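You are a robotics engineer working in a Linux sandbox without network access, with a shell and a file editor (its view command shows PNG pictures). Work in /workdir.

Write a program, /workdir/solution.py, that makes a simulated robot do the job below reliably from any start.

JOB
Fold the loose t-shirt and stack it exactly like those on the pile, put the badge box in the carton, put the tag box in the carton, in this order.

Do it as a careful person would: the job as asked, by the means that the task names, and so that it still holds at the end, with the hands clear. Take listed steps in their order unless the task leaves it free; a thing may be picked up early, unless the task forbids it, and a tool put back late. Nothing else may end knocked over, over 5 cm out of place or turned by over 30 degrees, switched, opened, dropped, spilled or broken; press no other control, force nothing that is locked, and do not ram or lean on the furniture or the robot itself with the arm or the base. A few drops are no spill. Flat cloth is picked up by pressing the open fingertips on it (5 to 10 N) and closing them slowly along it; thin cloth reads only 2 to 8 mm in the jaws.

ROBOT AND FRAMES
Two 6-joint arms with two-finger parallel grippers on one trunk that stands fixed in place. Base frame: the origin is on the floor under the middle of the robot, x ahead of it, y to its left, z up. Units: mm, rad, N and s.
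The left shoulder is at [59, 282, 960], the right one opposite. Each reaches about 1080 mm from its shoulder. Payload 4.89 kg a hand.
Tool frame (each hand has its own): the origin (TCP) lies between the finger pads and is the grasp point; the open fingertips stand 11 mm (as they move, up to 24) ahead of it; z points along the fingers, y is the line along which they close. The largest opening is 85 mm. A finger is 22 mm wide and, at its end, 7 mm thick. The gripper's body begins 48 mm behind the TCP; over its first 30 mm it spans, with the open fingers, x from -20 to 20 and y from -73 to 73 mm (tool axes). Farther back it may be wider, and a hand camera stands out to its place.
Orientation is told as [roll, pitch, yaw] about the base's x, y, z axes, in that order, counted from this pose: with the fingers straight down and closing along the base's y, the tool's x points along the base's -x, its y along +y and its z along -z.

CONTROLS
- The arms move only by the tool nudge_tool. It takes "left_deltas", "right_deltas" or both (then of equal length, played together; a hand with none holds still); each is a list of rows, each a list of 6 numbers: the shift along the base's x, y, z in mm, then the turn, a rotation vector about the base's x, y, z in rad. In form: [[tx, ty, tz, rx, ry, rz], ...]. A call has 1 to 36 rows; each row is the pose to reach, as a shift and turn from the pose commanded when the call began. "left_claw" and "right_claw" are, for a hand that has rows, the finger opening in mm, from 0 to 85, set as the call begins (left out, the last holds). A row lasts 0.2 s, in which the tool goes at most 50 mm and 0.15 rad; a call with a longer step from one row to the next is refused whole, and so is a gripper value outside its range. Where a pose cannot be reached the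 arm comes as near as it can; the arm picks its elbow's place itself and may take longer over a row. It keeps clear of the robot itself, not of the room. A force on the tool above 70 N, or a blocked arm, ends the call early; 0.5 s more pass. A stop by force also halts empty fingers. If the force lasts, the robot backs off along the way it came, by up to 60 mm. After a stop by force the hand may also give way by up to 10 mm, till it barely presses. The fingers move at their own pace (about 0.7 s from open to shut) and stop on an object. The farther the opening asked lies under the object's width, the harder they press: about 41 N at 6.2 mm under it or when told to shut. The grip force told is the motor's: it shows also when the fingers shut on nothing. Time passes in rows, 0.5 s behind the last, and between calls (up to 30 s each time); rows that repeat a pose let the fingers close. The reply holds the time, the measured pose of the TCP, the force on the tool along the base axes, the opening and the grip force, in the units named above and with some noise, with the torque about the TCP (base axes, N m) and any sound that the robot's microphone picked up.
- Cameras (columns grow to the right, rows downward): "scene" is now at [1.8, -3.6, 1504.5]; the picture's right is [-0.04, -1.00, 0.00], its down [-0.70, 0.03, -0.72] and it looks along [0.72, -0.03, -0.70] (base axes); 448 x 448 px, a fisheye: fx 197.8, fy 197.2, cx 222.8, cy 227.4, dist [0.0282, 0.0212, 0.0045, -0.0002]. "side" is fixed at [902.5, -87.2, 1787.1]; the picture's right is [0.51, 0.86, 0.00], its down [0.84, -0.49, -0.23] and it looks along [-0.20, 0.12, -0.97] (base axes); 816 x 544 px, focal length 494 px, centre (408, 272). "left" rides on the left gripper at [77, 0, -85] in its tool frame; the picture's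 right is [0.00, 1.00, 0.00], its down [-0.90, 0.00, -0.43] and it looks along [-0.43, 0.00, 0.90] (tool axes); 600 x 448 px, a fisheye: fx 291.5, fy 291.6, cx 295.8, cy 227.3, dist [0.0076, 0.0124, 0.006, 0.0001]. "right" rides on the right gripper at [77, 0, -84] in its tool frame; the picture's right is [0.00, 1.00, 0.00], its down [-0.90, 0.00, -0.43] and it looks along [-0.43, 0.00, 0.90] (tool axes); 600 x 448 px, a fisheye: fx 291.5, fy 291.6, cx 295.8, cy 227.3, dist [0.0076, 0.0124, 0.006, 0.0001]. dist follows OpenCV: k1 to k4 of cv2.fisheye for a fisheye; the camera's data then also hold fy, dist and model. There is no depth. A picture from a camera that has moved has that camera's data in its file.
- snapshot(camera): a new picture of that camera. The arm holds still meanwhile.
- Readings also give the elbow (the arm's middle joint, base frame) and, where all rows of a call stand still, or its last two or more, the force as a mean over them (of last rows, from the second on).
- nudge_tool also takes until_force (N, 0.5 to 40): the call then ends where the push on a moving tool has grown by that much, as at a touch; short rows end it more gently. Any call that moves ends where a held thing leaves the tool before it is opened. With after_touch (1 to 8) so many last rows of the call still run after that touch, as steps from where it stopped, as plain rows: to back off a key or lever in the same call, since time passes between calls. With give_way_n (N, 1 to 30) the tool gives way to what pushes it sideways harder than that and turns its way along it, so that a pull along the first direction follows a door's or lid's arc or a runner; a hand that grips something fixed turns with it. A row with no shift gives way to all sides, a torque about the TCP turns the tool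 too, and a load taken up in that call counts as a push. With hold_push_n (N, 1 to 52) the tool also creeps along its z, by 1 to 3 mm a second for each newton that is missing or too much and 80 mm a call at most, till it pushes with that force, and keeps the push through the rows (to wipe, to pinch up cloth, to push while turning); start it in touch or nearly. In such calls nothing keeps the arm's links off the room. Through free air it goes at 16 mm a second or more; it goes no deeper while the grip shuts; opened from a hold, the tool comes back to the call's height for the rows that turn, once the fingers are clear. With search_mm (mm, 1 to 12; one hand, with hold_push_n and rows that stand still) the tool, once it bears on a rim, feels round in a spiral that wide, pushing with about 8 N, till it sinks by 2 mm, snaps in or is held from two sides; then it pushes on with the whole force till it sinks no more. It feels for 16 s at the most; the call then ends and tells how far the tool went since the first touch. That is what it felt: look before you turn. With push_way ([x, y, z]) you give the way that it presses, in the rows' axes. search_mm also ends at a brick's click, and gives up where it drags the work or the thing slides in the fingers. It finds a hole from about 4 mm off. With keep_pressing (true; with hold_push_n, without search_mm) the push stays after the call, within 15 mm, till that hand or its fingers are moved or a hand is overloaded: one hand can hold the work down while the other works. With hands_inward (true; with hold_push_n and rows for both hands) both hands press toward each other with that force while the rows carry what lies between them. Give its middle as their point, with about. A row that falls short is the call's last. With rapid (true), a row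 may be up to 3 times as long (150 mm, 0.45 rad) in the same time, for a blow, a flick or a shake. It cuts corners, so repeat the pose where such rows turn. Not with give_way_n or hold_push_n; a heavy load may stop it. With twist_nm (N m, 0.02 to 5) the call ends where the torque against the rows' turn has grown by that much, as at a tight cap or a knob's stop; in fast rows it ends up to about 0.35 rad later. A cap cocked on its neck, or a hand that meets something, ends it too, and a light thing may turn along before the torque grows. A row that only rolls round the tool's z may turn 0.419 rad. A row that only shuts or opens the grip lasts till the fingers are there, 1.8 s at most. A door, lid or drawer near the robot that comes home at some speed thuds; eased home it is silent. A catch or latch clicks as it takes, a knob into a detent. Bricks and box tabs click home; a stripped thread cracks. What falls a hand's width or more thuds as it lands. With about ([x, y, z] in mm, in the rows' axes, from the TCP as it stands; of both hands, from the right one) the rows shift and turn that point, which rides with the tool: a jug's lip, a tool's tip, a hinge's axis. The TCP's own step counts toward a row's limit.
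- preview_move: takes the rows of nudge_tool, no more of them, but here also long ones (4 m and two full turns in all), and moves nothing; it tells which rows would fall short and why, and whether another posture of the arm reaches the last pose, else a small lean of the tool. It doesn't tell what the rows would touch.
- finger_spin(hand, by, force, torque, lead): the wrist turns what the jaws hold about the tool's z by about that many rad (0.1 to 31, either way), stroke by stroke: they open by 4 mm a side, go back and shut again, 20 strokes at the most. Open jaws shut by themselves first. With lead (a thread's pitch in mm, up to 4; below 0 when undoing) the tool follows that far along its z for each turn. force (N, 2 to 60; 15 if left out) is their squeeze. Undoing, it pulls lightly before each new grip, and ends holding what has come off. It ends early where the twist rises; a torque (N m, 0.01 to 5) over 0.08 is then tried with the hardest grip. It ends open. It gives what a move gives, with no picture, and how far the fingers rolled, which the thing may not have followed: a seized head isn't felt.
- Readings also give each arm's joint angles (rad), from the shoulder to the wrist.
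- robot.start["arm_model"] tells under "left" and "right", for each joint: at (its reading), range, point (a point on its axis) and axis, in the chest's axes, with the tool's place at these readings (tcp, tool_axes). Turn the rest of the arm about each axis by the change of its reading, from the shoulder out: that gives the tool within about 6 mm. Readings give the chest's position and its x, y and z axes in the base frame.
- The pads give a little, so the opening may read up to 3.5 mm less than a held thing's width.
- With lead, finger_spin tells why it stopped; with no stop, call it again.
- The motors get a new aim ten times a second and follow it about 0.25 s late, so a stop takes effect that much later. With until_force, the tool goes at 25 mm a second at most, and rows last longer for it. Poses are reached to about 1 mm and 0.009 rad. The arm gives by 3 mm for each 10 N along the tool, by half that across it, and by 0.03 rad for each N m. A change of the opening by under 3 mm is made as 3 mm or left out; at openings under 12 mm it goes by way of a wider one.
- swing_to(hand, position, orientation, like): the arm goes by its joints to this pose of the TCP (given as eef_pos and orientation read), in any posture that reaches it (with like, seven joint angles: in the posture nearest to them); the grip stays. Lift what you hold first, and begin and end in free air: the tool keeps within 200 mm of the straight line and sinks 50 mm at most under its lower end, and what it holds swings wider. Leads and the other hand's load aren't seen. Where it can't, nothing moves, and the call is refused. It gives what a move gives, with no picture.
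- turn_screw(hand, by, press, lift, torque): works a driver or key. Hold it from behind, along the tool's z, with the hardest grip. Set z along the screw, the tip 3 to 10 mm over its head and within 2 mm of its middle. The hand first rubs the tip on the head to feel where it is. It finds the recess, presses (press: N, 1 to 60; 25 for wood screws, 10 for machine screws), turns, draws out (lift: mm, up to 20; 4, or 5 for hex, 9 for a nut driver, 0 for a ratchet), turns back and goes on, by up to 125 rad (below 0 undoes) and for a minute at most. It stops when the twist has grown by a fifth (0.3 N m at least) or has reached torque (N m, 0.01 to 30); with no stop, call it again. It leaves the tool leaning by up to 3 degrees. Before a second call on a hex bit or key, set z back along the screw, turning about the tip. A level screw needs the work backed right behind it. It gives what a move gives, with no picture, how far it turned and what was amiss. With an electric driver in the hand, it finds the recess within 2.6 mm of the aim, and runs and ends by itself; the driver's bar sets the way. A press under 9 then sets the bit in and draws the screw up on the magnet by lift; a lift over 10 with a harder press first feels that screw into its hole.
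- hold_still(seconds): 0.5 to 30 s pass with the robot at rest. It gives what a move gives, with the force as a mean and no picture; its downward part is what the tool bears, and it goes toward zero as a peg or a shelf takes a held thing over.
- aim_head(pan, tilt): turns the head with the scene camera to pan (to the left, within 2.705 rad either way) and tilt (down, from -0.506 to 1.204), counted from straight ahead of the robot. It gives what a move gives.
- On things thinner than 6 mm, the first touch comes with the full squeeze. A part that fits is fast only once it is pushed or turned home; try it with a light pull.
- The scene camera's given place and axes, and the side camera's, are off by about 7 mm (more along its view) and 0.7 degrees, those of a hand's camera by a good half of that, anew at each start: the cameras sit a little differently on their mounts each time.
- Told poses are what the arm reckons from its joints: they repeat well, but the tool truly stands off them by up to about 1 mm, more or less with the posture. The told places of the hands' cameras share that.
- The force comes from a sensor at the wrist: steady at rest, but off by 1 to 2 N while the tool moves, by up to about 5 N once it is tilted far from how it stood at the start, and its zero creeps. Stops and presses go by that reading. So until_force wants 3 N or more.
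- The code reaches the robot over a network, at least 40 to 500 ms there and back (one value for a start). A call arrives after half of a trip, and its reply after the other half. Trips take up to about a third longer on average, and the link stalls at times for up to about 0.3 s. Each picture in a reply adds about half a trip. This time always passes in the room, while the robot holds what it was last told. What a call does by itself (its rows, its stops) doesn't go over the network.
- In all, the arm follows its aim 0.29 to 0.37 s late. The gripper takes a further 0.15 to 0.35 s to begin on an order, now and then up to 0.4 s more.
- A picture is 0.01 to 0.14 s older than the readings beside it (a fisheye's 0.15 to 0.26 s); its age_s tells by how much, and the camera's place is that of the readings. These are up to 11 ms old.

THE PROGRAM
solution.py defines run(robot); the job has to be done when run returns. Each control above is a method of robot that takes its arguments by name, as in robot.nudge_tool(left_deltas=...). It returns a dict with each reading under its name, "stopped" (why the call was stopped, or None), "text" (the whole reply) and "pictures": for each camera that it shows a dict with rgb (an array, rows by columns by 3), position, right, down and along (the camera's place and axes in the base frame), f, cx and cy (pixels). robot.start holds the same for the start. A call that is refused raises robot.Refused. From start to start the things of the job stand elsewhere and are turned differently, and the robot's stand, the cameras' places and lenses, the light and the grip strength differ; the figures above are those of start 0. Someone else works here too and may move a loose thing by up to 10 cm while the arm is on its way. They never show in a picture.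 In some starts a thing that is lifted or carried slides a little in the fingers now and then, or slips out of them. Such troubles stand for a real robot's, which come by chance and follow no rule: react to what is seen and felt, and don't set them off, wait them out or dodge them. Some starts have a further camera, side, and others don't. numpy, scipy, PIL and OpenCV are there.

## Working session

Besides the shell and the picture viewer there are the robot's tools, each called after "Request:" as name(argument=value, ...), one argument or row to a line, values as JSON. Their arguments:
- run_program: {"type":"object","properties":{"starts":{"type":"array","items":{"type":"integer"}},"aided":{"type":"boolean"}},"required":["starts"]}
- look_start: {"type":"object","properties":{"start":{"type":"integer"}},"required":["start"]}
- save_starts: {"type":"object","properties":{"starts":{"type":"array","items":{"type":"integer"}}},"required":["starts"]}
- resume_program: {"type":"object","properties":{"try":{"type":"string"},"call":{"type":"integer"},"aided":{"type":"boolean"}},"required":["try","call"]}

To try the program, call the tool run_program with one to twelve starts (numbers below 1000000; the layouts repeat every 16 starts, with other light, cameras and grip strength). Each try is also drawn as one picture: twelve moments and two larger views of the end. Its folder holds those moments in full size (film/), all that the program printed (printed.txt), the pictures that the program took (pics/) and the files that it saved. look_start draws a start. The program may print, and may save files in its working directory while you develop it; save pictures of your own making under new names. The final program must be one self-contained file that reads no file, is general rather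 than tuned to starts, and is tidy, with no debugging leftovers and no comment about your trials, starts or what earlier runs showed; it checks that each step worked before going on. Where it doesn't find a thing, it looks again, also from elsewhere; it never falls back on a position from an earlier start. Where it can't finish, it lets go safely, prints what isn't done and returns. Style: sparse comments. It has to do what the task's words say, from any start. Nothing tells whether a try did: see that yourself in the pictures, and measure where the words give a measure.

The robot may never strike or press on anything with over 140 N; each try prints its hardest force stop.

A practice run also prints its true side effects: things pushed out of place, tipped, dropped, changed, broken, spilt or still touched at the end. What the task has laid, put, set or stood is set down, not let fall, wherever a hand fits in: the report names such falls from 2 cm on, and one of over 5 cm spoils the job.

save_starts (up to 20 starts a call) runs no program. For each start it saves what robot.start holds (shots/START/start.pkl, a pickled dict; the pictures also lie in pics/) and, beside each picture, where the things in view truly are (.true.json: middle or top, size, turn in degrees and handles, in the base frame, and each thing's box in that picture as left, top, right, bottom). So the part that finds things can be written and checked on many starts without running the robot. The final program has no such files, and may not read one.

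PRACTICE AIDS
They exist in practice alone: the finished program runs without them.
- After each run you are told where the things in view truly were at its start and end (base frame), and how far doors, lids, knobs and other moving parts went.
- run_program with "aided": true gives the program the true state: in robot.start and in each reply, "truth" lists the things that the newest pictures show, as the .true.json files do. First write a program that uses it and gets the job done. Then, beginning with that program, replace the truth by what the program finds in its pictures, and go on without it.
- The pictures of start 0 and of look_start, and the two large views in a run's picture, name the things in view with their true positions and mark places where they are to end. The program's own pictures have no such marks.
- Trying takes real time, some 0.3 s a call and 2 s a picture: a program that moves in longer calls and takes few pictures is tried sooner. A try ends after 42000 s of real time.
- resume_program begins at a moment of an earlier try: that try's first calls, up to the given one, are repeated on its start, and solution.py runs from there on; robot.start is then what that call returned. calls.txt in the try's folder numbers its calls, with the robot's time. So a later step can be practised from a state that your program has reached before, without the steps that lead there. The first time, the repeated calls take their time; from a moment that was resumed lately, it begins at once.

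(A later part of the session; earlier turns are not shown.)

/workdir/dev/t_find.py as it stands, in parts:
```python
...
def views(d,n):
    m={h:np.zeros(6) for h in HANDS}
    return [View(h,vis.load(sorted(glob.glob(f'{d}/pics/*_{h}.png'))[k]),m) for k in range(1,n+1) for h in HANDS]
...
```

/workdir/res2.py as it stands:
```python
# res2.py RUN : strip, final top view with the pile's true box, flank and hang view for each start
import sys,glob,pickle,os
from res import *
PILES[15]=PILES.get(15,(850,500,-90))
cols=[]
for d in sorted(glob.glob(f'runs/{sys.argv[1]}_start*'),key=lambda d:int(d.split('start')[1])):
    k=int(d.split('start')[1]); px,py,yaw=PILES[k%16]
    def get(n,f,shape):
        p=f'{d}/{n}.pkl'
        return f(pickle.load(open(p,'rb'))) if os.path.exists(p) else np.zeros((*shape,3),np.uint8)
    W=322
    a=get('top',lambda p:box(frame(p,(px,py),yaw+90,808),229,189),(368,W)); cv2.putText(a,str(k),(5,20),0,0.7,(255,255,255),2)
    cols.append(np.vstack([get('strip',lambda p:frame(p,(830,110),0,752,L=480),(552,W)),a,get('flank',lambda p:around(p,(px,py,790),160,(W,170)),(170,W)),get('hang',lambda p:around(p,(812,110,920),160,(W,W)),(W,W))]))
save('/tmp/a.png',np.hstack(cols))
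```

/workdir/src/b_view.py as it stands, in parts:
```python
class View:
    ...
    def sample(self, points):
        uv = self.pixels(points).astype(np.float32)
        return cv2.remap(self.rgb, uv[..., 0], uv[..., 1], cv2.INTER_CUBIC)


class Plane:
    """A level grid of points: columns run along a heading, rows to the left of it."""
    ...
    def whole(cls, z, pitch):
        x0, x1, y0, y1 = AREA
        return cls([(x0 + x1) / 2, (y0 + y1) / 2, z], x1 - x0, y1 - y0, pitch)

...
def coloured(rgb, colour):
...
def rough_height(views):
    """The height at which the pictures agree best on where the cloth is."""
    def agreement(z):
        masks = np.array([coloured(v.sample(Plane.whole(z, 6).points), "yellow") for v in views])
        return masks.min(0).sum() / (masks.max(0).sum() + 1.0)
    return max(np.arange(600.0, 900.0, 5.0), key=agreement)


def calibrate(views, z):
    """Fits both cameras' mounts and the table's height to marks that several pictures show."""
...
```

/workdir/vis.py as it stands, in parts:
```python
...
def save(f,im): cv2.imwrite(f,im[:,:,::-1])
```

```bash
cd /workdir; sed -i 's/PILES.get(15,(850,500,-90))/(827,526,-71)/' res2.py; python res2.py 010; cut -c1-200 runs/010_start42/log.txt; grep -h "name" runs/010_start*/log.txt | cut -c1-200
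```

```text
[   2.2     5] survey     l:[699.8, 230.3, 1129.6] F[-0.1, -0.2, 0.0] o85.1 g0.1 r:[699.9, -60.1, 1129.6] F[-0.5, 0.2, -1.1] o85.1 g0.1  
[   5.8    15] survey     l:[830.4, 499.9, 1059.5] F[0.4, -0.1, 0.1] o85.1 g0.1 r:[830.1, -270.1, 1050.0] F[-0.1, 0.4, 0.0] o85.1 g0.2  
[  10.4    26] survey     l:[799.9, 300.3, 1060.2] F[0.2, 0.0, -0.3] o85.1 g0.0 r:[800.0, -100.1, 1059.7] F[-0.2, 0.1, -0.1] o85.1 g0.1  
   > calibrate 766.3911948112959
   > square_up B([825.9, 99.8, 766.4],-0.1,[419.0, 315.0, 0.0])
   > find_shirt (B([825.9, 99.8, 766.4],-0.1,[419.0, 315.0, 0.0]), np.int64(243), np.int64(188))
   > square_up B([821.5, 94.7, 766.4],0.1,[424.0, 317.0, 0.0])
   > find_shirt (B([821.5, 94.7, 766.4],0.1,[424.0, 317.0, 0.0]), np.int64(244), np.int64(191))
[  17.1    45] pinch      l:[988.7, 183.0, 804.7] F[0.5, -0.2, 0.8] o40.3 g0.1 r:[637.5, 165.4, 804.5] F[-0.1, 0.7, -0.1] o40.3 g0.0  
[  19.7    74] touch_down l:[988.7, 183.3, 771.4] F[0.3, -0.3, 2.2] o40.3 g0.1 ! stopped in row 8 (left hand): the force on the tool changed by as much as was asked; the commanded pose now li
[  22.3   146] touch_down r:[637.5, 165.5, 771.1] F[-0.1, 0.0, 1.7] o40.3 g0.0 ! stopped in row 8 (right hand): the force on the tool changed by as much as was asked; the commanded pose now l
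[  28.4   361] set_claws  l:[990.8, 183.4, 772.6] F[-1.2, 0.0, 7.9] o3.9 g41.2 r:[638.0, 166.3, 772.3] F[0.8, -0.2, 8.7] o3.6 g11.8  
[  31.7   485] fold_sides l:[984.0, 182.8, 1090.0] F[-1.5, -0.8, 0.0] o3.9 g41.7 r:[634.0, 171.8, 1059.2] F[1.2, 0.3, -0.1] o3.6 g11.6 ! 
[  33.0   527] touch_down l:[983.7, 182.7, 1084.6] F[-1.6, -0.7, 0.8] o3.9 g41.9 ! 
[  34.7   576] set_claws  l:[983.7, 182.8, 1084.5] F[0.4, -0.7, 0.8] o24.1 g0.1  
[  42.8   792] touch_down r:[633.4, 171.8, 880.1] F[-0.1, 0.2, 0.1] o3.6 g11.4  
[  47.4   968] touch_down r:[633.5, 171.6, 798.6] F[-0.6, 0.9, 3.0] o3.6 g11.1 ! stopped in row 19 (right hand): the force on the tool changed by as much as was asked; the commanded pose now 
[  49.1  1036] set_claws  r:[633.4, 171.7, 798.3] F[-0.7, 1.1, 1.8] o23.5 g0.1  
[  50.6  1087] rise       r:[633.2, 171.4, 914.9] F[-0.1, 0.6, -0.3] o23.5 g0.0  
[{'name': 'yellow t-shirt', 'centre': [761.0, 498.0, 804.0], 'corners': [[829.0, 370.0, 787.0], [885.0, 565.0, 790.0], [686.0, 595.0, 794.0], [646.0, 452.0, 793.0]], 'top_z': 828.0, 'own_corners': [[8
[{'name': 'yellow t-shirt', 'centre': [873.0, 530.0, 805.0], 'corners': [[936.0, 416.0, 787.0], [1007.0, 562.0, 787.0], [817.0, 637.0, 804.0], [760.0, 493.0, 797.0]], 'top_z': 834.0, 'own_corners': [[
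[{'name': 'yellow t-shirt', 'centre': [767.0, 526.0, 803.0], 'corners': [[859.0, 410.0, 797.0], [889.0, 595.0, 788.0], [677.0, 613.0, 793.0], [646.0, 473.0, 800.0]], 'top_z': 830.0, 'own_corners': [[8
[{'name': 'yellow t-shirt', 'centre': [871.0, 504.0, 802.0], 'corners': [[958.0, 396.0, 802.0], [1002.0, 558.0, 780.0], [799.0, 613.0, 800.0], [758.0, 462.0, 797.0]], 'top_z': 822.0, 'own_corners': [[
[{'name': 'yellow t-shirt', 'centre': [819.0, 525.0, 804.0], 'corners': [[763.0, 414.0, 811.0], [950.0, 457.0, 794.0], [899.0, 640.0, 799.0], [710.0, 565.0, 787.0]], 'top_z': 832.0, 'own_corners': [[8
```

View /tmp/a.png

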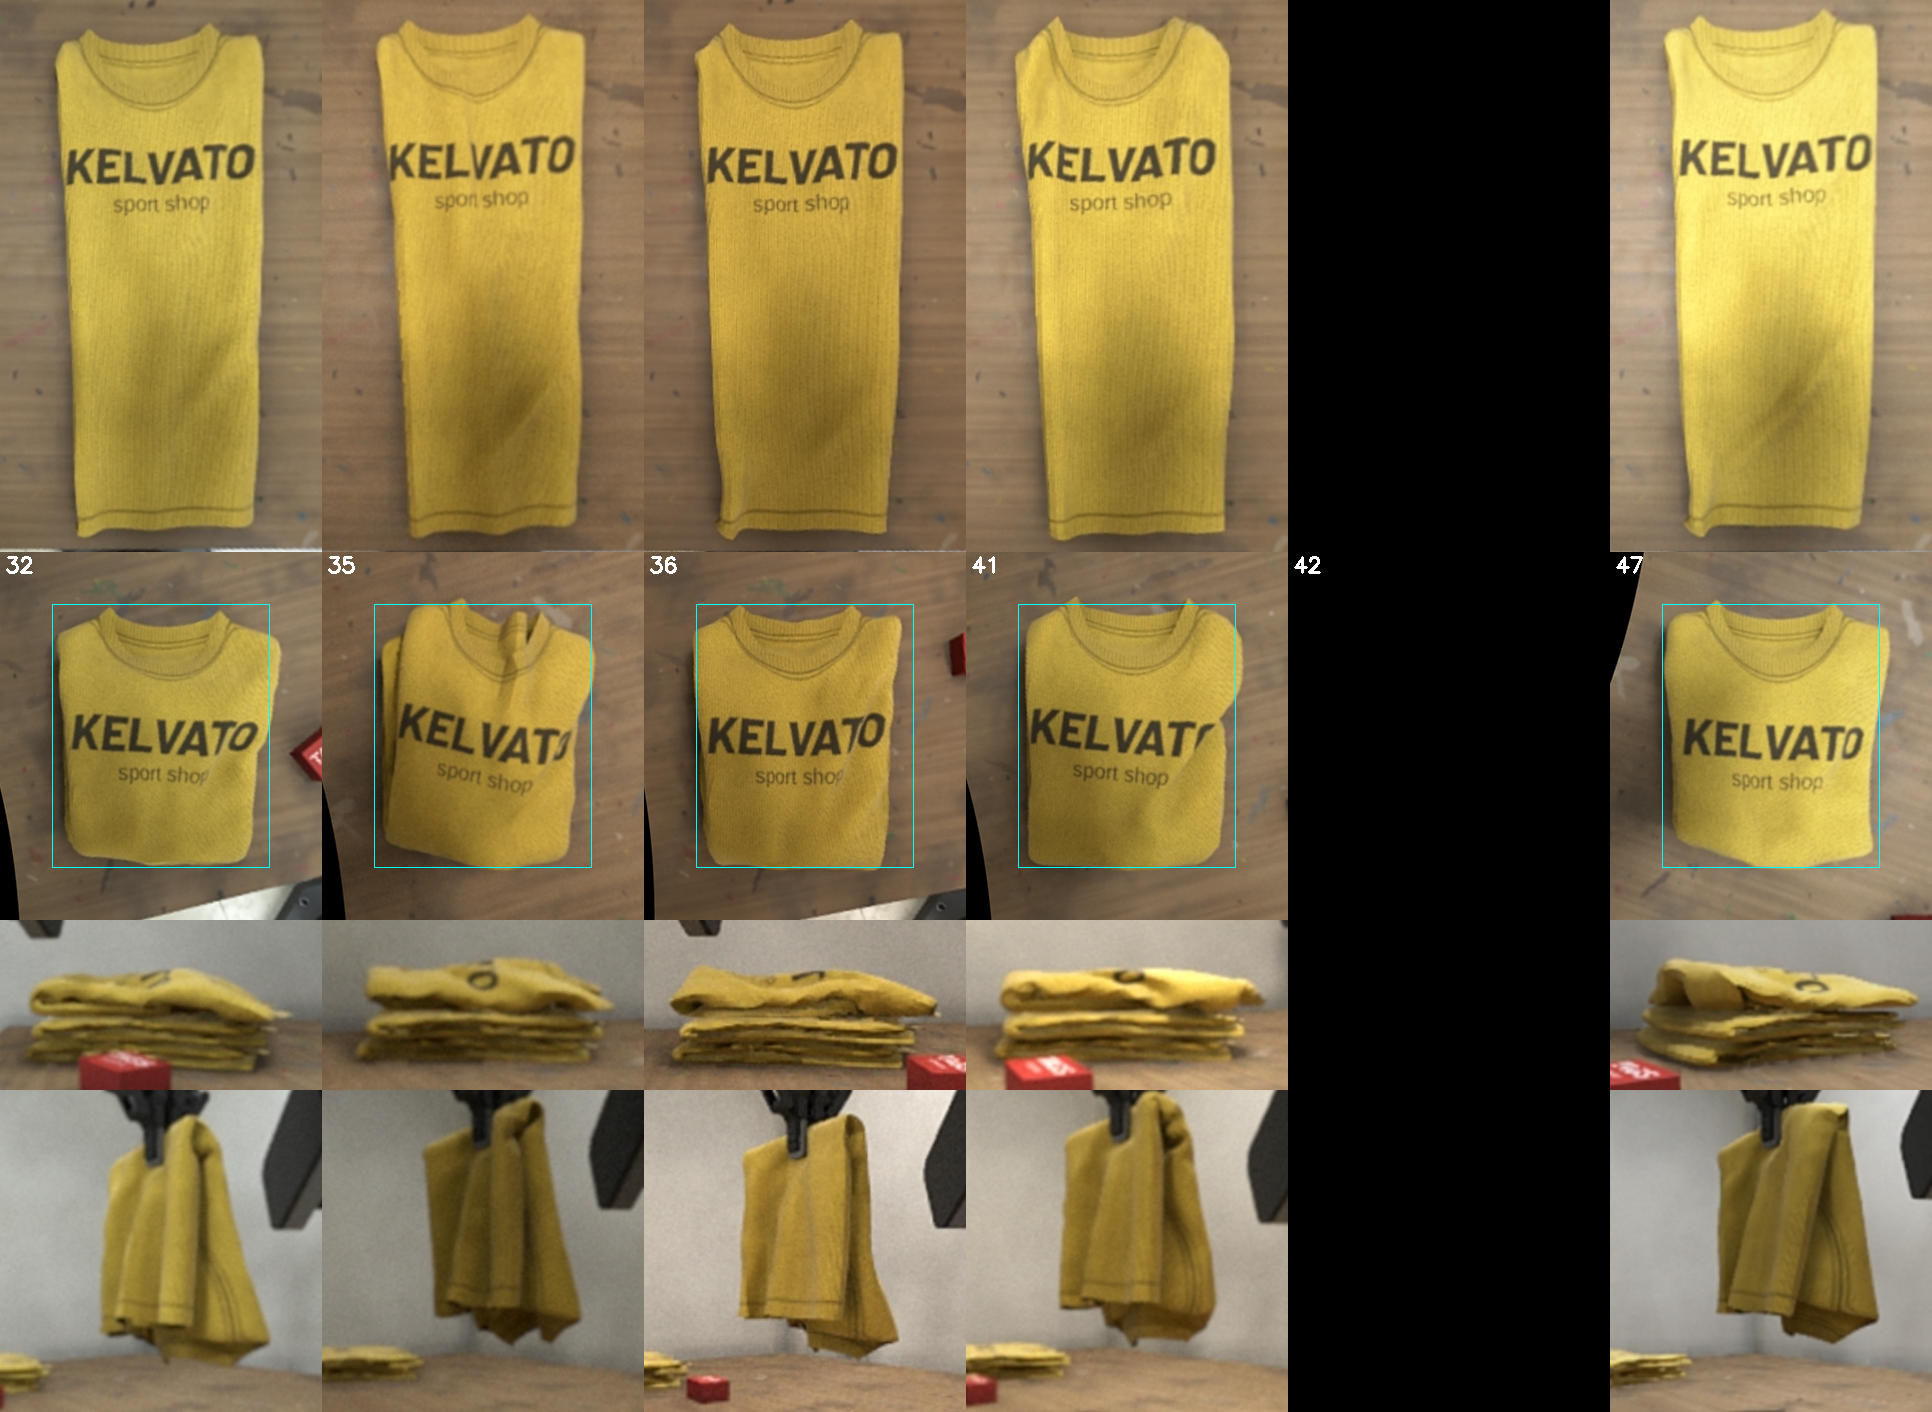

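```bash
cd /workdir; cat > /tmp/t.py <<'E'
import sys; sys.argv=['','','']
exec(open('dev/t_find.py').read().split("if __name__")[0])
for d in sorted(glob.glob('runs/009*')+glob.glob('runs/010*')):
    V=views(d,3); z0=rough_height(V[:2]); z=calibrate(V,z0); print(d,z0,round(z,1),*[np.round(m*[1,1,1,57,57,57],1) for m in V[0].mounts.values()])
V=views('runs/010_start42',3)
pl=Plane.whole(745,3)
ims=[v.sample(pl.points) for v in V]
vis.save('/tmp/b.png',np.vstack([np.hstack(ims),np.hstack([np.dstack([coloured(i,'yellow')*255]*3) for i in ims])]))
E
python /tmp/t.py; ls runs/010_start42/film; grep -h calibrate runs/010*/log.txt; grep -c . runs/010*/log.txt
```

```text
runs/009_start16 745.0 744.5 [ 2.1  2.7 -3.1  0.1  0.2  0. ] [-0.6 -4.6  1.9  0.1 -0.1  0.1]
runs/009_start17 745.0 748.3 [-5.  -2.8 -4.  -0.5  0.4 -0.4] [-0.2 -0.7  1.7 -0.3  0.1 -0.2]
runs/009_start18 740.0 743.8 [ 2.6  0.2 -5.  -0.2 -0.1  0.1] [ 1.5 -2.  -9.6 -0.1 -0.  -0.1]
runs/009_start20 765.0 752.0 [ 2.8  0.8  2.9  0.1 -0.4 -0.2] [-0.5 -1.  -2.5  0.  -0.1  0.1]
runs/009_start21 745.0 747.8 [-3.  -0.5 -3.2  0.4  0.5 -0.2] [-0.9 -1.9  4.1  0.   0.1 -0.2]
runs/009_start29 735.0 746.7 [-3.7  4.1 -0.2  0.   0.1 -0.2] [5.6 1.6 4.8 0.1 0.3 0.2]
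runs/010_start32 755.0 744.7 [ 2.3 -3.4 -0.1  0.2 -0.2 -0.1] [-2.7  1.3  3.  -0.3 -0.  -0.3]
runs/010_start35 755.0 750.0 [ 1.6  3.9 -0.6 -0.1  0.4 -0.4] [-3.2  0.   2.3  0.4  0.  -0.4]
runs/010_start36 755.0 745.7 [ 1.1  1.1  8.3  0.  -0.2  0. ] [ 3.3 -0.7  1.8  0.2  0.2  0.4]
runs/010_start41 765.0 759.7 [-0.5 -0.   1.5  0.2 -0.2  0.1] [ 0.9  4.3  1.8  0.3  0.1 -0.2]
runs/010_start42 765.0 766.4 [-0.4 -0.7 -0.1 -0.1  0.   0.2] [ 1.9  1.6 -0.   0.3 -0.   0. ]
runs/010_start47 755.0 752.4 [ 0.2  5.8 -2.5 -0.4 -0.  -0.2] [ 3.4 -4.2  0.1  0.4  0.1  0.2]
00_0s.png
01_6s.png
02_11s.png
03_11s.png
04_17s.png
05_22s.png
06_28s.png
07_35s.png
08_43s.png
09_43s.png
10_49s.png
11_51s.png
   > calibrate 744.6717750831532
   > calibrate 750.0007908629842
   > calibrate 745.6927368081155
   > calibrate 759.7339342943628
   > calibrate 766.3911948112959
   > calibrate 752.3840905712342
runs/010_start32/log.txt:139
runs/010_start35/log.txt:120
runs/010_start36/log.txt:129
runs/010_start41/log.txt:181
runs/010_start42/log.txt:19
runs/010_start47/log.txt:118
```

View /tmp/b.png

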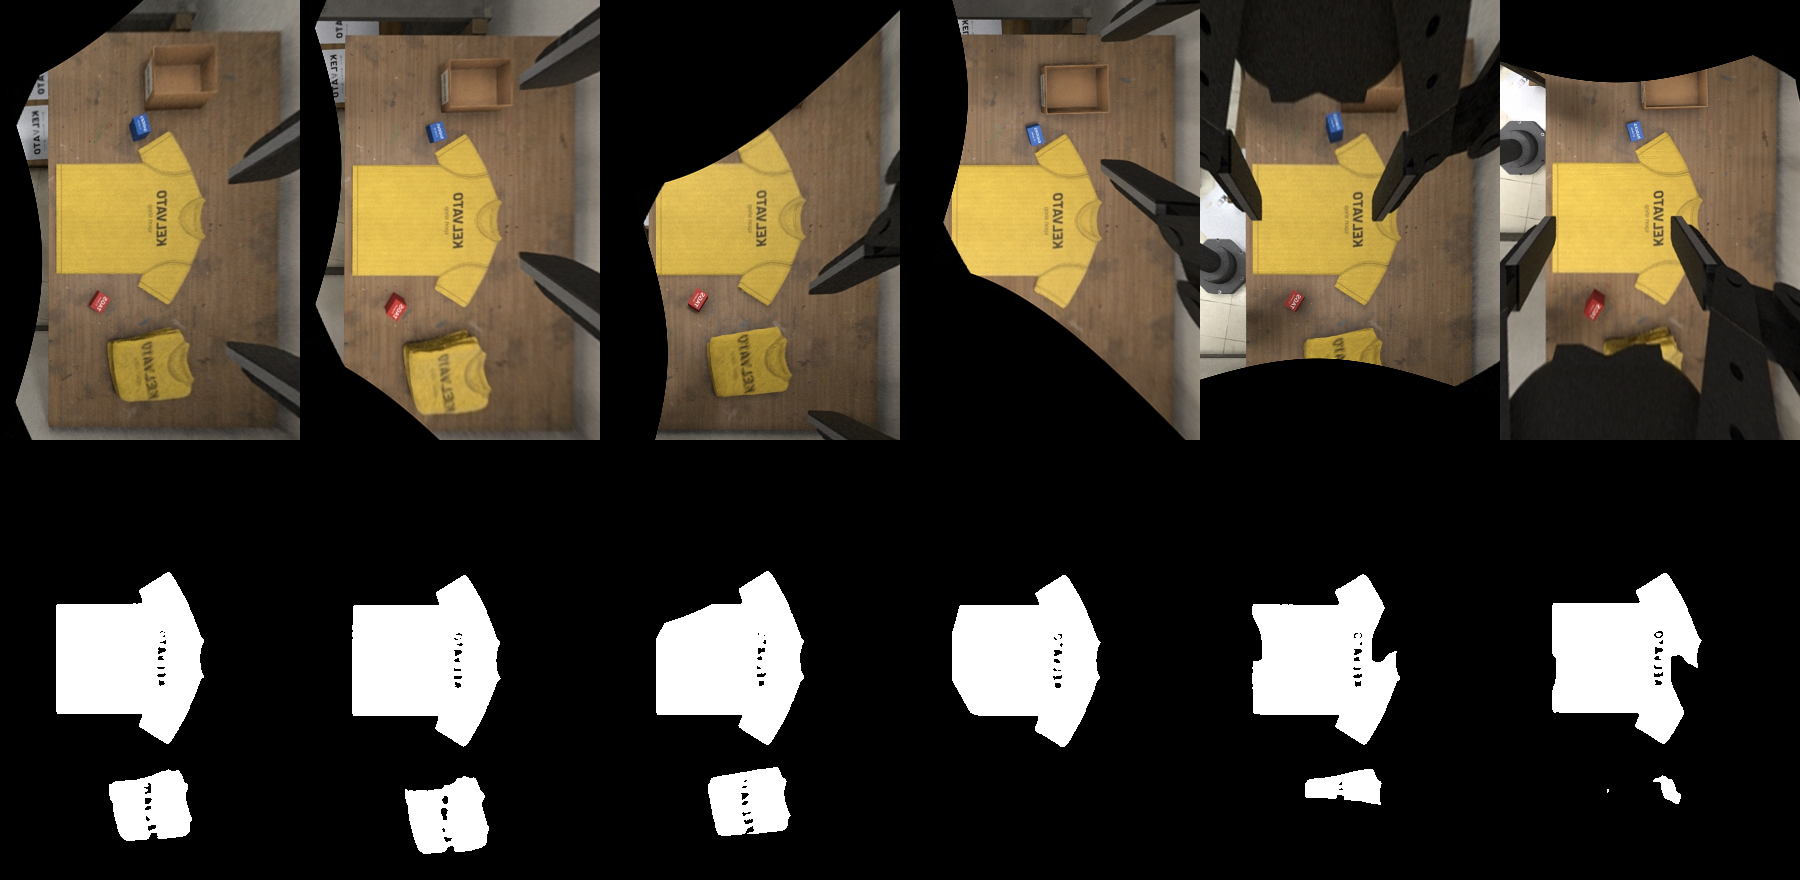

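```bash
cd /workdir && wc -l src/*.py && cat src/a_head.py src/b_view.py
```

```text
   63 src/a_head.py
  119 src/b_view.py
  183 src/c_find.py
   87 src/d_arms.py
  383 src/e_job.py
  835 total
"""Fold the loose t-shirt onto its pile, then put the badge box and the tag box in the carton."""
from itertools import chain, combinations, product

import cv2
import numpy as np
from scipy.optimize import least_squares, minimize
from scipy.spatial.transform import Rotation as Rot

HANDS = ("left", "right")
UP = np.array([0.0, 0.0, 1.0])
DOWN = Rot.from_matrix(np.diag([-1.0, 1.0, -1.0]))
AREA = (450.0, 1350.0, -560.0, 760.0)
BOXES = {"badge box": "blue", "tag box": "red"}
BOX_SIZE = (52.0, 38.0, 26.0)
CARTON_SIZE = (170.0, 130.0, 45.0)
CARTON_WALL = 4.0
HAND_LENGTH, WRIST_LINK, FINGERTIP = 242.0, 100.0, 24.0
HOVER = 90.0
SHOULDER_FOLD, HEM_FOLD = 0.272, 0.215
HALF_FOLD_BIAS, PINCH_ASIDE, RIDGE = 15.0, 1.5, 15.0
PINCH_FORCE, MIDDLE_OPENING = 8.0, 85.0


class Trouble(Exception):
    pass


def heading(angle):
    a = np.radians(angle)
    return np.array([np.cos(a), np.sin(a), 0.0])


def rot(yaw=0.0, tilt=0.0, towards=0.0):
    """Fingers down, turned by yaw, then leant so that they point a little towards a heading (degrees)."""
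    lean = Rot.from_rotvec(-np.radians(tilt) * heading(towards + 90))
    return lean * Rot.from_euler("z", yaw, degrees=True) * DOWN


def wrap(angle, period=360.0):
    return (angle + period / 2) % period - period / 2


class Block:
    """An upright cuboid: the middle of its foot, the heading of its length, and length, width, height."""

    def __init__(self, foot, angle, size):
        self.foot, self.angle, self.size = np.array(foot, float), float(angle), np.array(size, float)
        self.u, self.v = heading(angle), heading(angle + 90)

    def at(self, along=0.0, across=0.0, up=0.0):
        return self.foot + along * self.u + across * self.v + up * UP

    def local(self, points):
        return (points - self.foot) @ np.array([self.u, self.v, UP]).T

    def corners(self):
        return np.array([self.at(*(self.size * k)) for k in product((-0.5, 0.5), (-0.5, 0.5), (0, 1))])

    def gap(self, points):
        beyond = np.abs(self.local(points) - self.size[2] / 2 * UP) - self.size / 2
        return np.linalg.norm(np.maximum(beyond, 0), axis=-1).min()


class View:
    """A hand camera's picture; mount corrects the camera's told place by a shift and a turn in its own axes."""

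    def __init__(self, hand, picture, mounts):
        self.hand, self.picture, self.mounts = hand, picture, mounts
        self.rgb = np.asarray(picture["rgb"], np.uint8)
        self.told = np.array([picture[k] for k in ("right", "down", "along")], float)

    def pose(self, mount=None):
        m = self.mounts[self.hand] if mount is None else mount
        return self.picture["position"] + m[:3] @ self.told, Rot.from_rotvec(m[3:]).as_matrix() @ self.told

    def local(self, points):
        origin, axes = self.pose()
        return (points - origin) @ axes.T

    def pixels(self, points):
        q, p = self.local(points), self.picture
        r = np.hypot(q[..., 0], q[..., 1]) + 1e-9
        t = np.arctan2(r, q[..., 2])
        t = t * (1 + sum(k * t ** (2 * i + 2) for i, k in enumerate(p["dist"])))
        return np.stack([p["cx"] + p["f"] * t * q[..., 0] / r, p["cy"] + p["fy"] * t * q[..., 1] / r], -1)

    def sample(self, points):
        uv = self.pixels(points).astype(np.float32)
        return cv2.remap(self.rgb, uv[..., 0], uv[..., 1], cv2.INTER_CUBIC)


class Plane:
    """A level grid of points: columns run along a heading, rows to the left of it."""

    def __init__(self, middle, length, width, pitch=1.0, angle=0.0):
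        self.pitch, self.u, self.v = pitch, heading(angle), heading(angle + 90)
        self.origin = np.asarray(middle, float) - length / 2 * self.u - width / 2 * self.v
        self.points = self.place(np.dstack(np.meshgrid(np.arange(length / pitch), np.arange(width / pitch))))

    @classmethod
    def whole(cls, z, pitch):
        x0, x1, y0, y1 = AREA
        return cls([(x0 + x1) / 2, (y0 + y1) / 2, z], x1 - x0, y1 - y0, pitch)

    def place(self, cells):
        cells = np.asarray(cells, float) * self.pitch
        return self.origin + cells[..., :1] * self.u + cells[..., 1:] * self.v


def coloured(rgb, colour):
    r, g, b = cv2.split(cv2.GaussianBlur(rgb.astype(np.float32), (0, 0), 1.0))
    if colour == "blue":
        return (np.minimum(b - r, 1.5 * (b - g)) > 22).astype(np.uint8)
    if colour == "red":
        return (np.minimum(r + b - 2 * g, r - b) > 38).astype(np.uint8)
    yellow = g - 0.4 * r - 0.6 * b
    wood = yellow[(r > b + 15) & (g > 40)]
    if wood.size < 100:
        return np.zeros(r.shape, np.uint8)
    low, high = np.percentile(wood, (20, 97))
    return (yellow > low + max(14.0, 0.45 * (high - low))).astype(np.uint8)


def blobs(mask, clean=3):
    """Outlines of the mask's patches, largest first."""
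    mask = cv2.morphologyEx(mask, cv2.MORPH_OPEN, np.ones((clean, clean), np.uint8))
    found = cv2.findContours(mask, cv2.RETR_EXTERNAL, cv2.CHAIN_APPROX_NONE)[0]
    return sorted((c[:, 0] for c in found), key=cv2.contourArea, reverse=True)


def filled(outline, shape):
    return cv2.fillPoly(np.zeros(shape[:2], np.uint8), [outline], 1)


def detail(rgb):
    grey = np.log(rgb.astype(np.float32).mean(2) + 8)
    return cv2.GaussianBlur(grey, (0, 0), 1.2) - cv2.GaussianBlur(grey, (0, 0), 6)


def rough_height(views):
    """The height at which the pictures agree best on where the cloth is."""
    def agreement(z):
        masks = np.array([coloured(v.sample(Plane.whole(z, 6).points), "yellow") for v in views])
        return masks.min(0).sum() / (masks.max(0).sum() + 1.0)
    return max(np.arange(600.0, 900.0, 5.0), key=agreement)


def calibrate(views, z):
    """Fits both cameras' mounts and the table's height to marks that several pictures show."""
    plane = Plane.whole(z, 1.25)
    flat = [np.clip(128 + 500 * detail(v.sample(plane.points)), 0, 255).astype(np.uint8) for v in views]
    pairs = []
    for i, j in combinations(range(len(views)), 2):
        steep = np.all([np.linalg.norm(plane.points - views[k].pose()[0], axis=2) < 620 for k in (i, j)], 0)
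        a = cv2.goodFeaturesToTrack(flat[i], 250, 0.003, 14, mask=steep.astype(np.uint8), blockSize=9)
        if a is None:
            continue
        b = cv2.calcOpticalFlowPyrLK(flat[i], flat[j], a, None, winSize=(25, 25), maxLevel=2)[0]
        back = cv2.calcOpticalFlowPyrLK(flat[j], flat[i], b, None, winSize=(25, 25), maxLevel=2)[0]
        good = (np.linalg.norm(back - a, axis=2) < 0.3) & (np.linalg.norm(b - a, axis=2) < 20)
        if good.sum() >= 8:
            pairs.append([(views[k], views[k].local(plane.place(c[good]))) for k, c in ((i, a), (j, b))])
    if len(pairs) < 4:
        return z
    scale = np.tile([4.0] * 3 + [0.007] * 3, 2)

    def hit(view, rays, p):
        origin, axes = view.pose((p[:12] * scale).reshape(2, 6)[HANDS.index(view.hand)])
        rays = rays @ axes
        return origin[:2] + rays[:, :2] * ((z + p[12] - origin[2]) / rays[:, 2:])

    def gaps(p):
        return np.concatenate([(hit(*a, p) - hit(*b, p)).ravel() for a, b in pairs])

    p = np.zeros(13)
    for soft in (4.0, 1.5, 0.7, 0.7):
        weight = np.repeat(1 / (1 + (gaps(p).reshape(-1, 2) ** 2).sum(1) / soft ** 2), 2)
        p = least_squares(lambda q: np.concatenate([gaps(q) * weight, 2 * q[:12]]), p).x
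    views[0].mounts.update(zip(HANDS, (p[:12] * scale).reshape(2, 6)))
    return z + p[12]
```

```bash
cd /workdir && cat src/c_find.py src/d_arms.py
```

```text
def cloth_at(view, plane):
    """The filled patch of cloth in the middle of a plane."""
    mask = cv2.morphologyEx(coloured(view.sample(plane.points), "yellow"), cv2.MORPH_CLOSE, np.ones((7, 7), np.uint8))
    middle = (mask.shape[1] / 2, mask.shape[0] / 2)
    for outline in blobs(mask, 5):
        if cv2.pointPolygonTest(outline, middle, False) >= 0:
            return filled(outline, mask.shape)
    return None


def square_up(view, middle, angle, reach, part):
    """Centres a frame on a piece of cloth by its two sides over a part of its length; gives it with the mask in it."""
    for _ in range(3):
        plane = Plane(middle, 2 * reach, 2 * reach, 1.0, angle)
        mask = cloth_at(view, plane)
        if mask is None:
            return None
        first, last = np.flatnonzero(mask[reach - 70:reach + 70].mean(0) > 0.1)[[0, -1]]
        columns = np.arange(*(first + np.array(part) * (last - first)).astype(int))
        left, right = mask[reach:, columns].argmin(0), mask[reach - 1::-1, columns].argmin(0)
        centre, along = (left - right - 1) / 2, columns - (first + last) / 2
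        keep = np.ones(len(columns), bool)
        for _ in range(3):
            slope, offset = np.polyfit(along[keep], centre[keep], 1)
            miss = np.abs(centre - slope * along - offset)
            keep = miss <= max(1.0, np.percentile(miss, 75))
        middle, angle = plane.place([(first + last) / 2, reach + offset]), angle + np.degrees(np.arctan(slope))
    return Block(middle, angle, [last - first, np.median(left + right), 0]), mask


def find_shirt(view, z):
    """The spread shirt: its body heading from hem to collar, half its span, and how far ahead its shoulders lie."""
    plane = Plane.whole(z, 4)
    outlines = blobs(coloured(view.sample(plane.points), "yellow"))
    if not outlines or cv2.contourArea(outlines[0]) * 16 < 80000:
        return None
    mask = filled(outlines[0], plane.points.shape)
    cells = np.argwhere(mask)[::5, ::-1]
    middle = cells.mean(0)

    def symmetry(angle):
        v = heading(angle + 90)[:2]
        c = np.rint(cells - 2 * np.outer((cells - middle) @ v, v)).astype(int)
        return mask[c[:, 1].clip(0, mask.shape[0] - 1), c[:, 0].clip(0, mask.shape[1] - 1)].mean()

    angle = max(range(-90, 90), key=symmetry)
    along, across = ((cells - middle) @ heading(angle + k)[:2] for k in (0, 90))
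    if np.mean(along * across ** 2) < 0:
        angle += 180
    found = square_up(view, plane.place(middle), angle, 340, (0.05, 0.5))
    if found is None:
        return None
    body, mask = found
    both = mask[340:] & mask[339::-1]
    if 2 * both.sum() < 0.75 * mask.sum() or not 1.0 < body.size[0] / max(body.size[1], 1) < 1.8:
        return None
    shoulder = np.flatnonzero(both[int(0.3 * body.size[1])])[-1] - 340
    return body, np.flatnonzero(both.any(1))[-1], shoulder


def spot_cloth(view, z, apart_from):
    """The middle of the largest patch of cloth that lies apart from a known one."""
    plane = Plane.whole(z, 4)
    for outline in blobs(coloured(view.sample(plane.points), "yellow")):
        middle = plane.place(cv2.minAreaRect(outline)[0])
        if 15000 < cv2.contourArea(outline) * 16 < 110000 and apart_from.gap(middle) > 60:
            return middle
    return None


def top_height(views, middle, table):
    """The height at which two pictures of a patch agree best."""
    def agreement(z):
        a, b = (detail(v.sample(Plane([*middle[:2], z], 120, 120).points)).ravel() for v in views)
        return np.corrcoef(a, b)[0, 1]
    return max(np.arange(table + 4, table + 160), key=agreement)


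def find_folded(view, middle, table, top):
    """A folded shirt or a pile of them, heading to the end where the collar dents the outline."""
    plane = Plane([*middle[:2], top - 8], 460, 460)
    mask = cloth_at(view, plane)
    if mask is None:
        return None
    centre, _, turn = cv2.minAreaRect(cv2.findNonZero(mask))
    cells = np.argwhere(mask)[:, ::-1] - centre

    def dent(angle):
        along, across = cells @ heading(angle)[:2], np.abs(cells @ heading(angle + 90)[:2])
        return np.ptp(along) + 3 * (along[across < 65].max() - along[across < 20].max())

    found = square_up(view, plane.place(centre), max(turn + np.arange(0, 360, 90), key=dent), 230, (0.12, 0.85))
    if found is None or found[1][[0, -1]].any() or found[1][:, [0, -1]].any():
        return None
    block = found[0]
    return Block([*block.foot[:2], table], wrap(block.angle), [*block.size[:2], top - table])


def box_outlines(view, colour, z):
    """Whole outlines of box-sized patches of a colour, cast on the plane at z."""
    coarse, out = Plane.whole(z, 3), []
    for outline in blobs(coloured(view.sample(coarse.points), colour))[:3]:
        plane = Plane(coarse.place(outline.mean(0)), 200, 200, 0.7)
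        fine = [c for c in blobs(coloured(view.sample(plane.points), colour), 5) if cv2.contourArea(c) > 120]
        if fine:
            near = [c for c in fine if np.linalg.norm(c.mean(0) - fine[0].mean(0)) < 60]
            hull = cv2.convexHull(np.vstack(near))[:, 0]
            if 700 < cv2.contourArea(hull) * 0.49 < 14000:
                out.append(plane.place(hull))
    return out


def fit_box(view, outline, floor):
    """Fits the box, standing on any of its faces, to an outline; gives it with the misfit in mm."""
    rays = np.array([heading(a) for a in range(0, 360, 10)]).T
    seen, eye, fits = (outline @ rays).max(0), view.pose()[0], []
    for k, angle in product(range(3), (0, 45, 90, 135)):
        def block(p):
            return Block([p[0], p[1], floor], p[2], np.roll(BOX_SIZE, k))

        def misfit(p):
            corners = block(p).corners()
            cast = eye + (corners - eye) * ((outline[0, 2] - eye[2]) / (corners[:, 2:] - eye[2]))
            return (cast @ rays).max(0) - p[3] - seen

        p = least_squares(lambda q: np.append(misfit(q), q[3] - 1), [*outline.mean(0)[:2], angle, 1], loss="soft_l1").x
        fits.append((block(p), np.abs(misfit(p)).mean() + 0.3 * abs(p[3] - 1) + 0.7 * (k > 0)))
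    return min(fits, key=lambda fit: fit[1])


def find_box(view, colour, floor):
    fits = [fit_box(view, outline, floor) for outline in box_outlines(view, colour, floor + 13)]
    return min((fit for fit in fits if fit[1] < 2.5), key=lambda fit: fit[1], default=(None,))[0]


def cardboard(rgb):
    """The brightness of what is brown; other places are left out."""
    r, g, b = cv2.split(rgb.astype(np.float32))
    brown = (r > 1.1 * b + 4) & (r + b - 2 * g < 32) & (g - 0.4 * r - 0.6 * b < 36)
    return np.where(brown, np.log((r + g + b) / 3 + 8), np.float32("nan"))


def rim(on, inside, outside):
    return np.nan_to_num(np.clip(on - inside, -0.2, 0.2)) + np.nan_to_num(np.clip(on - outside, -0.1, 0.1))


def rim_contrast(view, carton):
    """For each side of the carton, how much brighter its rim is than the wall inside and the ground outside."""
    t, half = np.linspace(-0.9, 0.9, 40)[:, None], carton.size[:2] / 2
    sides = [(carton.u, half[0], carton.v * half[1]), (carton.v, half[1], carton.u * half[0])]
    lines = [[carton.at(up=carton.size[2]) + sign * (far + k) * out + t * span for k in (-1.5, -6.5, 4)]
             for out, far, span in sides for sign in (1, -1)]
    grey = cardboard(view.sample(np.reshape(lines, (12, 40, 3)))).reshape(4, 3, 40)
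    return rim(grey[:, 0], grey[:, 1], grey[:, 2]).mean(1)


def find_carton(view, table):
    """Searches for the carton by the bright rectangle of its rim."""
    whole = Plane.whole(table + CARTON_SIZE[2], 2)
    grey = cardboard(cv2.GaussianBlur(view.sample(whole.points), (0, 0), 0.6))
    size, guesses = int(np.hypot(*grey.shape)), []
    halves = np.rint((np.array(CARTON_SIZE[:2]) - 3) / 4).astype(int)
    for angle in range(0, 180, 3):
        turn = cv2.getRotationMatrix2D((grey.shape[1] / 2, grey.shape[0] / 2), angle, 1)
        turn[:, 2] += (size - grey.shape[1]) / 2, (size - grey.shape[0]) / 2
        g, score = cv2.warpAffine(grey, turn, (size, size), borderValue=np.nan), 0
        for (axis, half, window), sign in product(((1, halves[0], (1, 55)), (0, halves[1], (73, 1))), (1, -1)):
            side = cv2.blur(rim(g, np.roll(g, 3 * sign, axis), np.roll(g, -3 * sign, axis)), window)
            score = score + np.roll(np.minimum(side, 0.15), -sign * half, axis)
        row, col = np.unravel_index(score.argmax(), score.shape)
        guesses.append((score[row, col], *whole.place(cv2.invertAffineTransform(turn) @ [col, row, 1])[:2], angle))

    def block(p):
        return Block([p[0], p[1], table], wrap(p[2], 180), CARTON_SIZE)

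    fits = [minimize(lambda p: -rim_contrast(view, block(p)).sum(), start, method="Nelder-Mead",
                     options={"initial_simplex": np.vstack([start, start + 2 * np.eye(3)]), "xatol": 0.2})
            for start in np.array(sorted(guesses)[-4:])[:, 1:]]
    carton = block(min(fits, key=lambda fit: fit.fun).x)
    contrast = np.sort(rim_contrast(view, carton))
    return carton if contrast.sum() > 0.45 and contrast[1] > 0.06 else None


class Arms:
    """Moves the hands to poses in the base frame; a pose is a position and a rotation."""

    def __init__(self, robot):
        self.robot, self.last = robot, robot.start
        self.model = robot.start["arm_model"]
        self.chest = np.array(robot.start["chest position"], float)
        self.aim = {hand: self.pose(hand) for hand in HANDS}

    def pose(self, hand):
        return np.array(self.last[hand + "_eef_pos"], float), Rot.from_euler("xyz", self.last[hand + "_orientation"]) * DOWN

    def opening(self, hand):
        return self.last[hand + "_opening"]

    def squeezes(self, hand):
        return self.last[hand + "_gripper_force"] > 3

    def reaches(self, hand, position, turn, margin=12.0):
        joints, axis = np.array(self.model[hand]["point"]), np.array(self.model[hand]["axis"][1])
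        span = sum(np.linalg.norm(np.cross(link, axis)) for link in (joints[3] - joints[1], joints[4] - joints[3]))
        fingers = turn.apply(UP)
        wrist = position - HAND_LENGTH * fingers - self.chest - joints[0]
        aside = np.arcsin(min(1.0, abs((joints[5] - joints[0]) @ axis) / np.hypot(*wrist[:2])))
        normal = heading(np.degrees(np.arctan2(wrist[1], wrist[0]) + (aside if hand == "left" else -aside)) + 90)
        link = np.cross(fingers, normal)
        wrist = wrist - WRIST_LINK * link / np.linalg.norm(link)
        return span - np.linalg.norm(np.cross(wrist, normal)) > margin

    def least_tilt(self, hand, position, yaw, towards, least=0):
        for tilt in range(least, 62, 2):
            if self.reaches(hand, position, rot(yaw, tilt, towards)):
                return tilt
        raise Trouble(f"{np.round(position)} is out of the {hand} hand's reach")

    def play(self, rows, claws=None, pressing=False, **options):
        """One call; tells whether it ran to its end."""
        for hand, poses in rows.items():
            p0, r0 = self.aim[hand]
            options[hand + "_deltas"] = [[*(p - p0).tolist(), *(r * r0.inv()).as_rotvec().tolist()] for p, r in poses]
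            if hand in (claws or {}):
                options[hand + "_claw"] = float(claws[hand])
        self.last = self.robot.nudge_tool(**options)
        arrived = not self.last["stopped"]
        for hand, poses in rows.items():
            miss = np.linalg.norm(self.pose(hand)[0] - poses[-1][0])
            lost_aim = self.last["stopped"] or "hold_push_n" in options or (miss > 2 and not pressing)
            self.aim[hand] = self.pose(hand) if lost_aim else poses[-1]
            arrived = arrived and miss < 18
        return arrived

    def follow(self, ways, step=45.0, rest=0, **options):
        """Leads hands together through their poses; a rotation of None keeps the one before."""
        rows = {hand: [self.aim[hand]] for hand in ways}
        for goals in zip(*ways.values()):
            legs = []
            for row, (p, r) in zip(rows.values(), goals):
                p0, r0 = row[-1]
                legs.append((row, p0, r0, p - p0, np.zeros(3) if r is None else (r * r0.inv()).as_rotvec()))
            count = max(max(np.linalg.norm(leg[3]) / step, np.linalg.norm(leg[4]) / 0.14, 0.5) for leg in legs)
            for row, p0, r0, shift, turn in legs:
                row += [(p0 + t * shift, Rot.from_rotvec(t * turn) * r0) for t in np.linspace(0, 1, int(np.ceil(count)) + 1)[1:]]
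        rows = {hand: row[1:] + row[-1:] * rest for hand, row in rows.items()}
        total = len(next(iter(rows.values())))
        return all(self.play({hand: row[i:i + 36] for hand, row in rows.items()}, **options) for i in range(0, total, 36))

    def move(self, ways, **options):
        if not self.follow(ways, **options):
            raise Trouble(f"a move ended early ({self.last['stopped'] or 'out of reach'})")

    def shifted(self, hand, shift):
        return self.aim[hand][0] + shift, None

    def touch_down(self, hand, depth, force=4.0):
        """Lowers a hand till it meets something, by depth at the most."""
        self.follow({hand: [self.shifted(hand, -depth * UP)]}, step=5, until_force=force)
        return bool(self.last["stopped"])

    def set_claws(self, claws, rows=1, **options):
        self.play({hand: [self.aim[hand]] * rows for hand in claws}, claws, pressing=True, **options)

    def rise(self, z, hands=HANDS):
        for hand in hands:
            if self.aim[hand][0][2] < z - 5:
                self.follow({hand: [self.shifted(hand, (z - self.aim[hand][0][2]) * UP)]})
```

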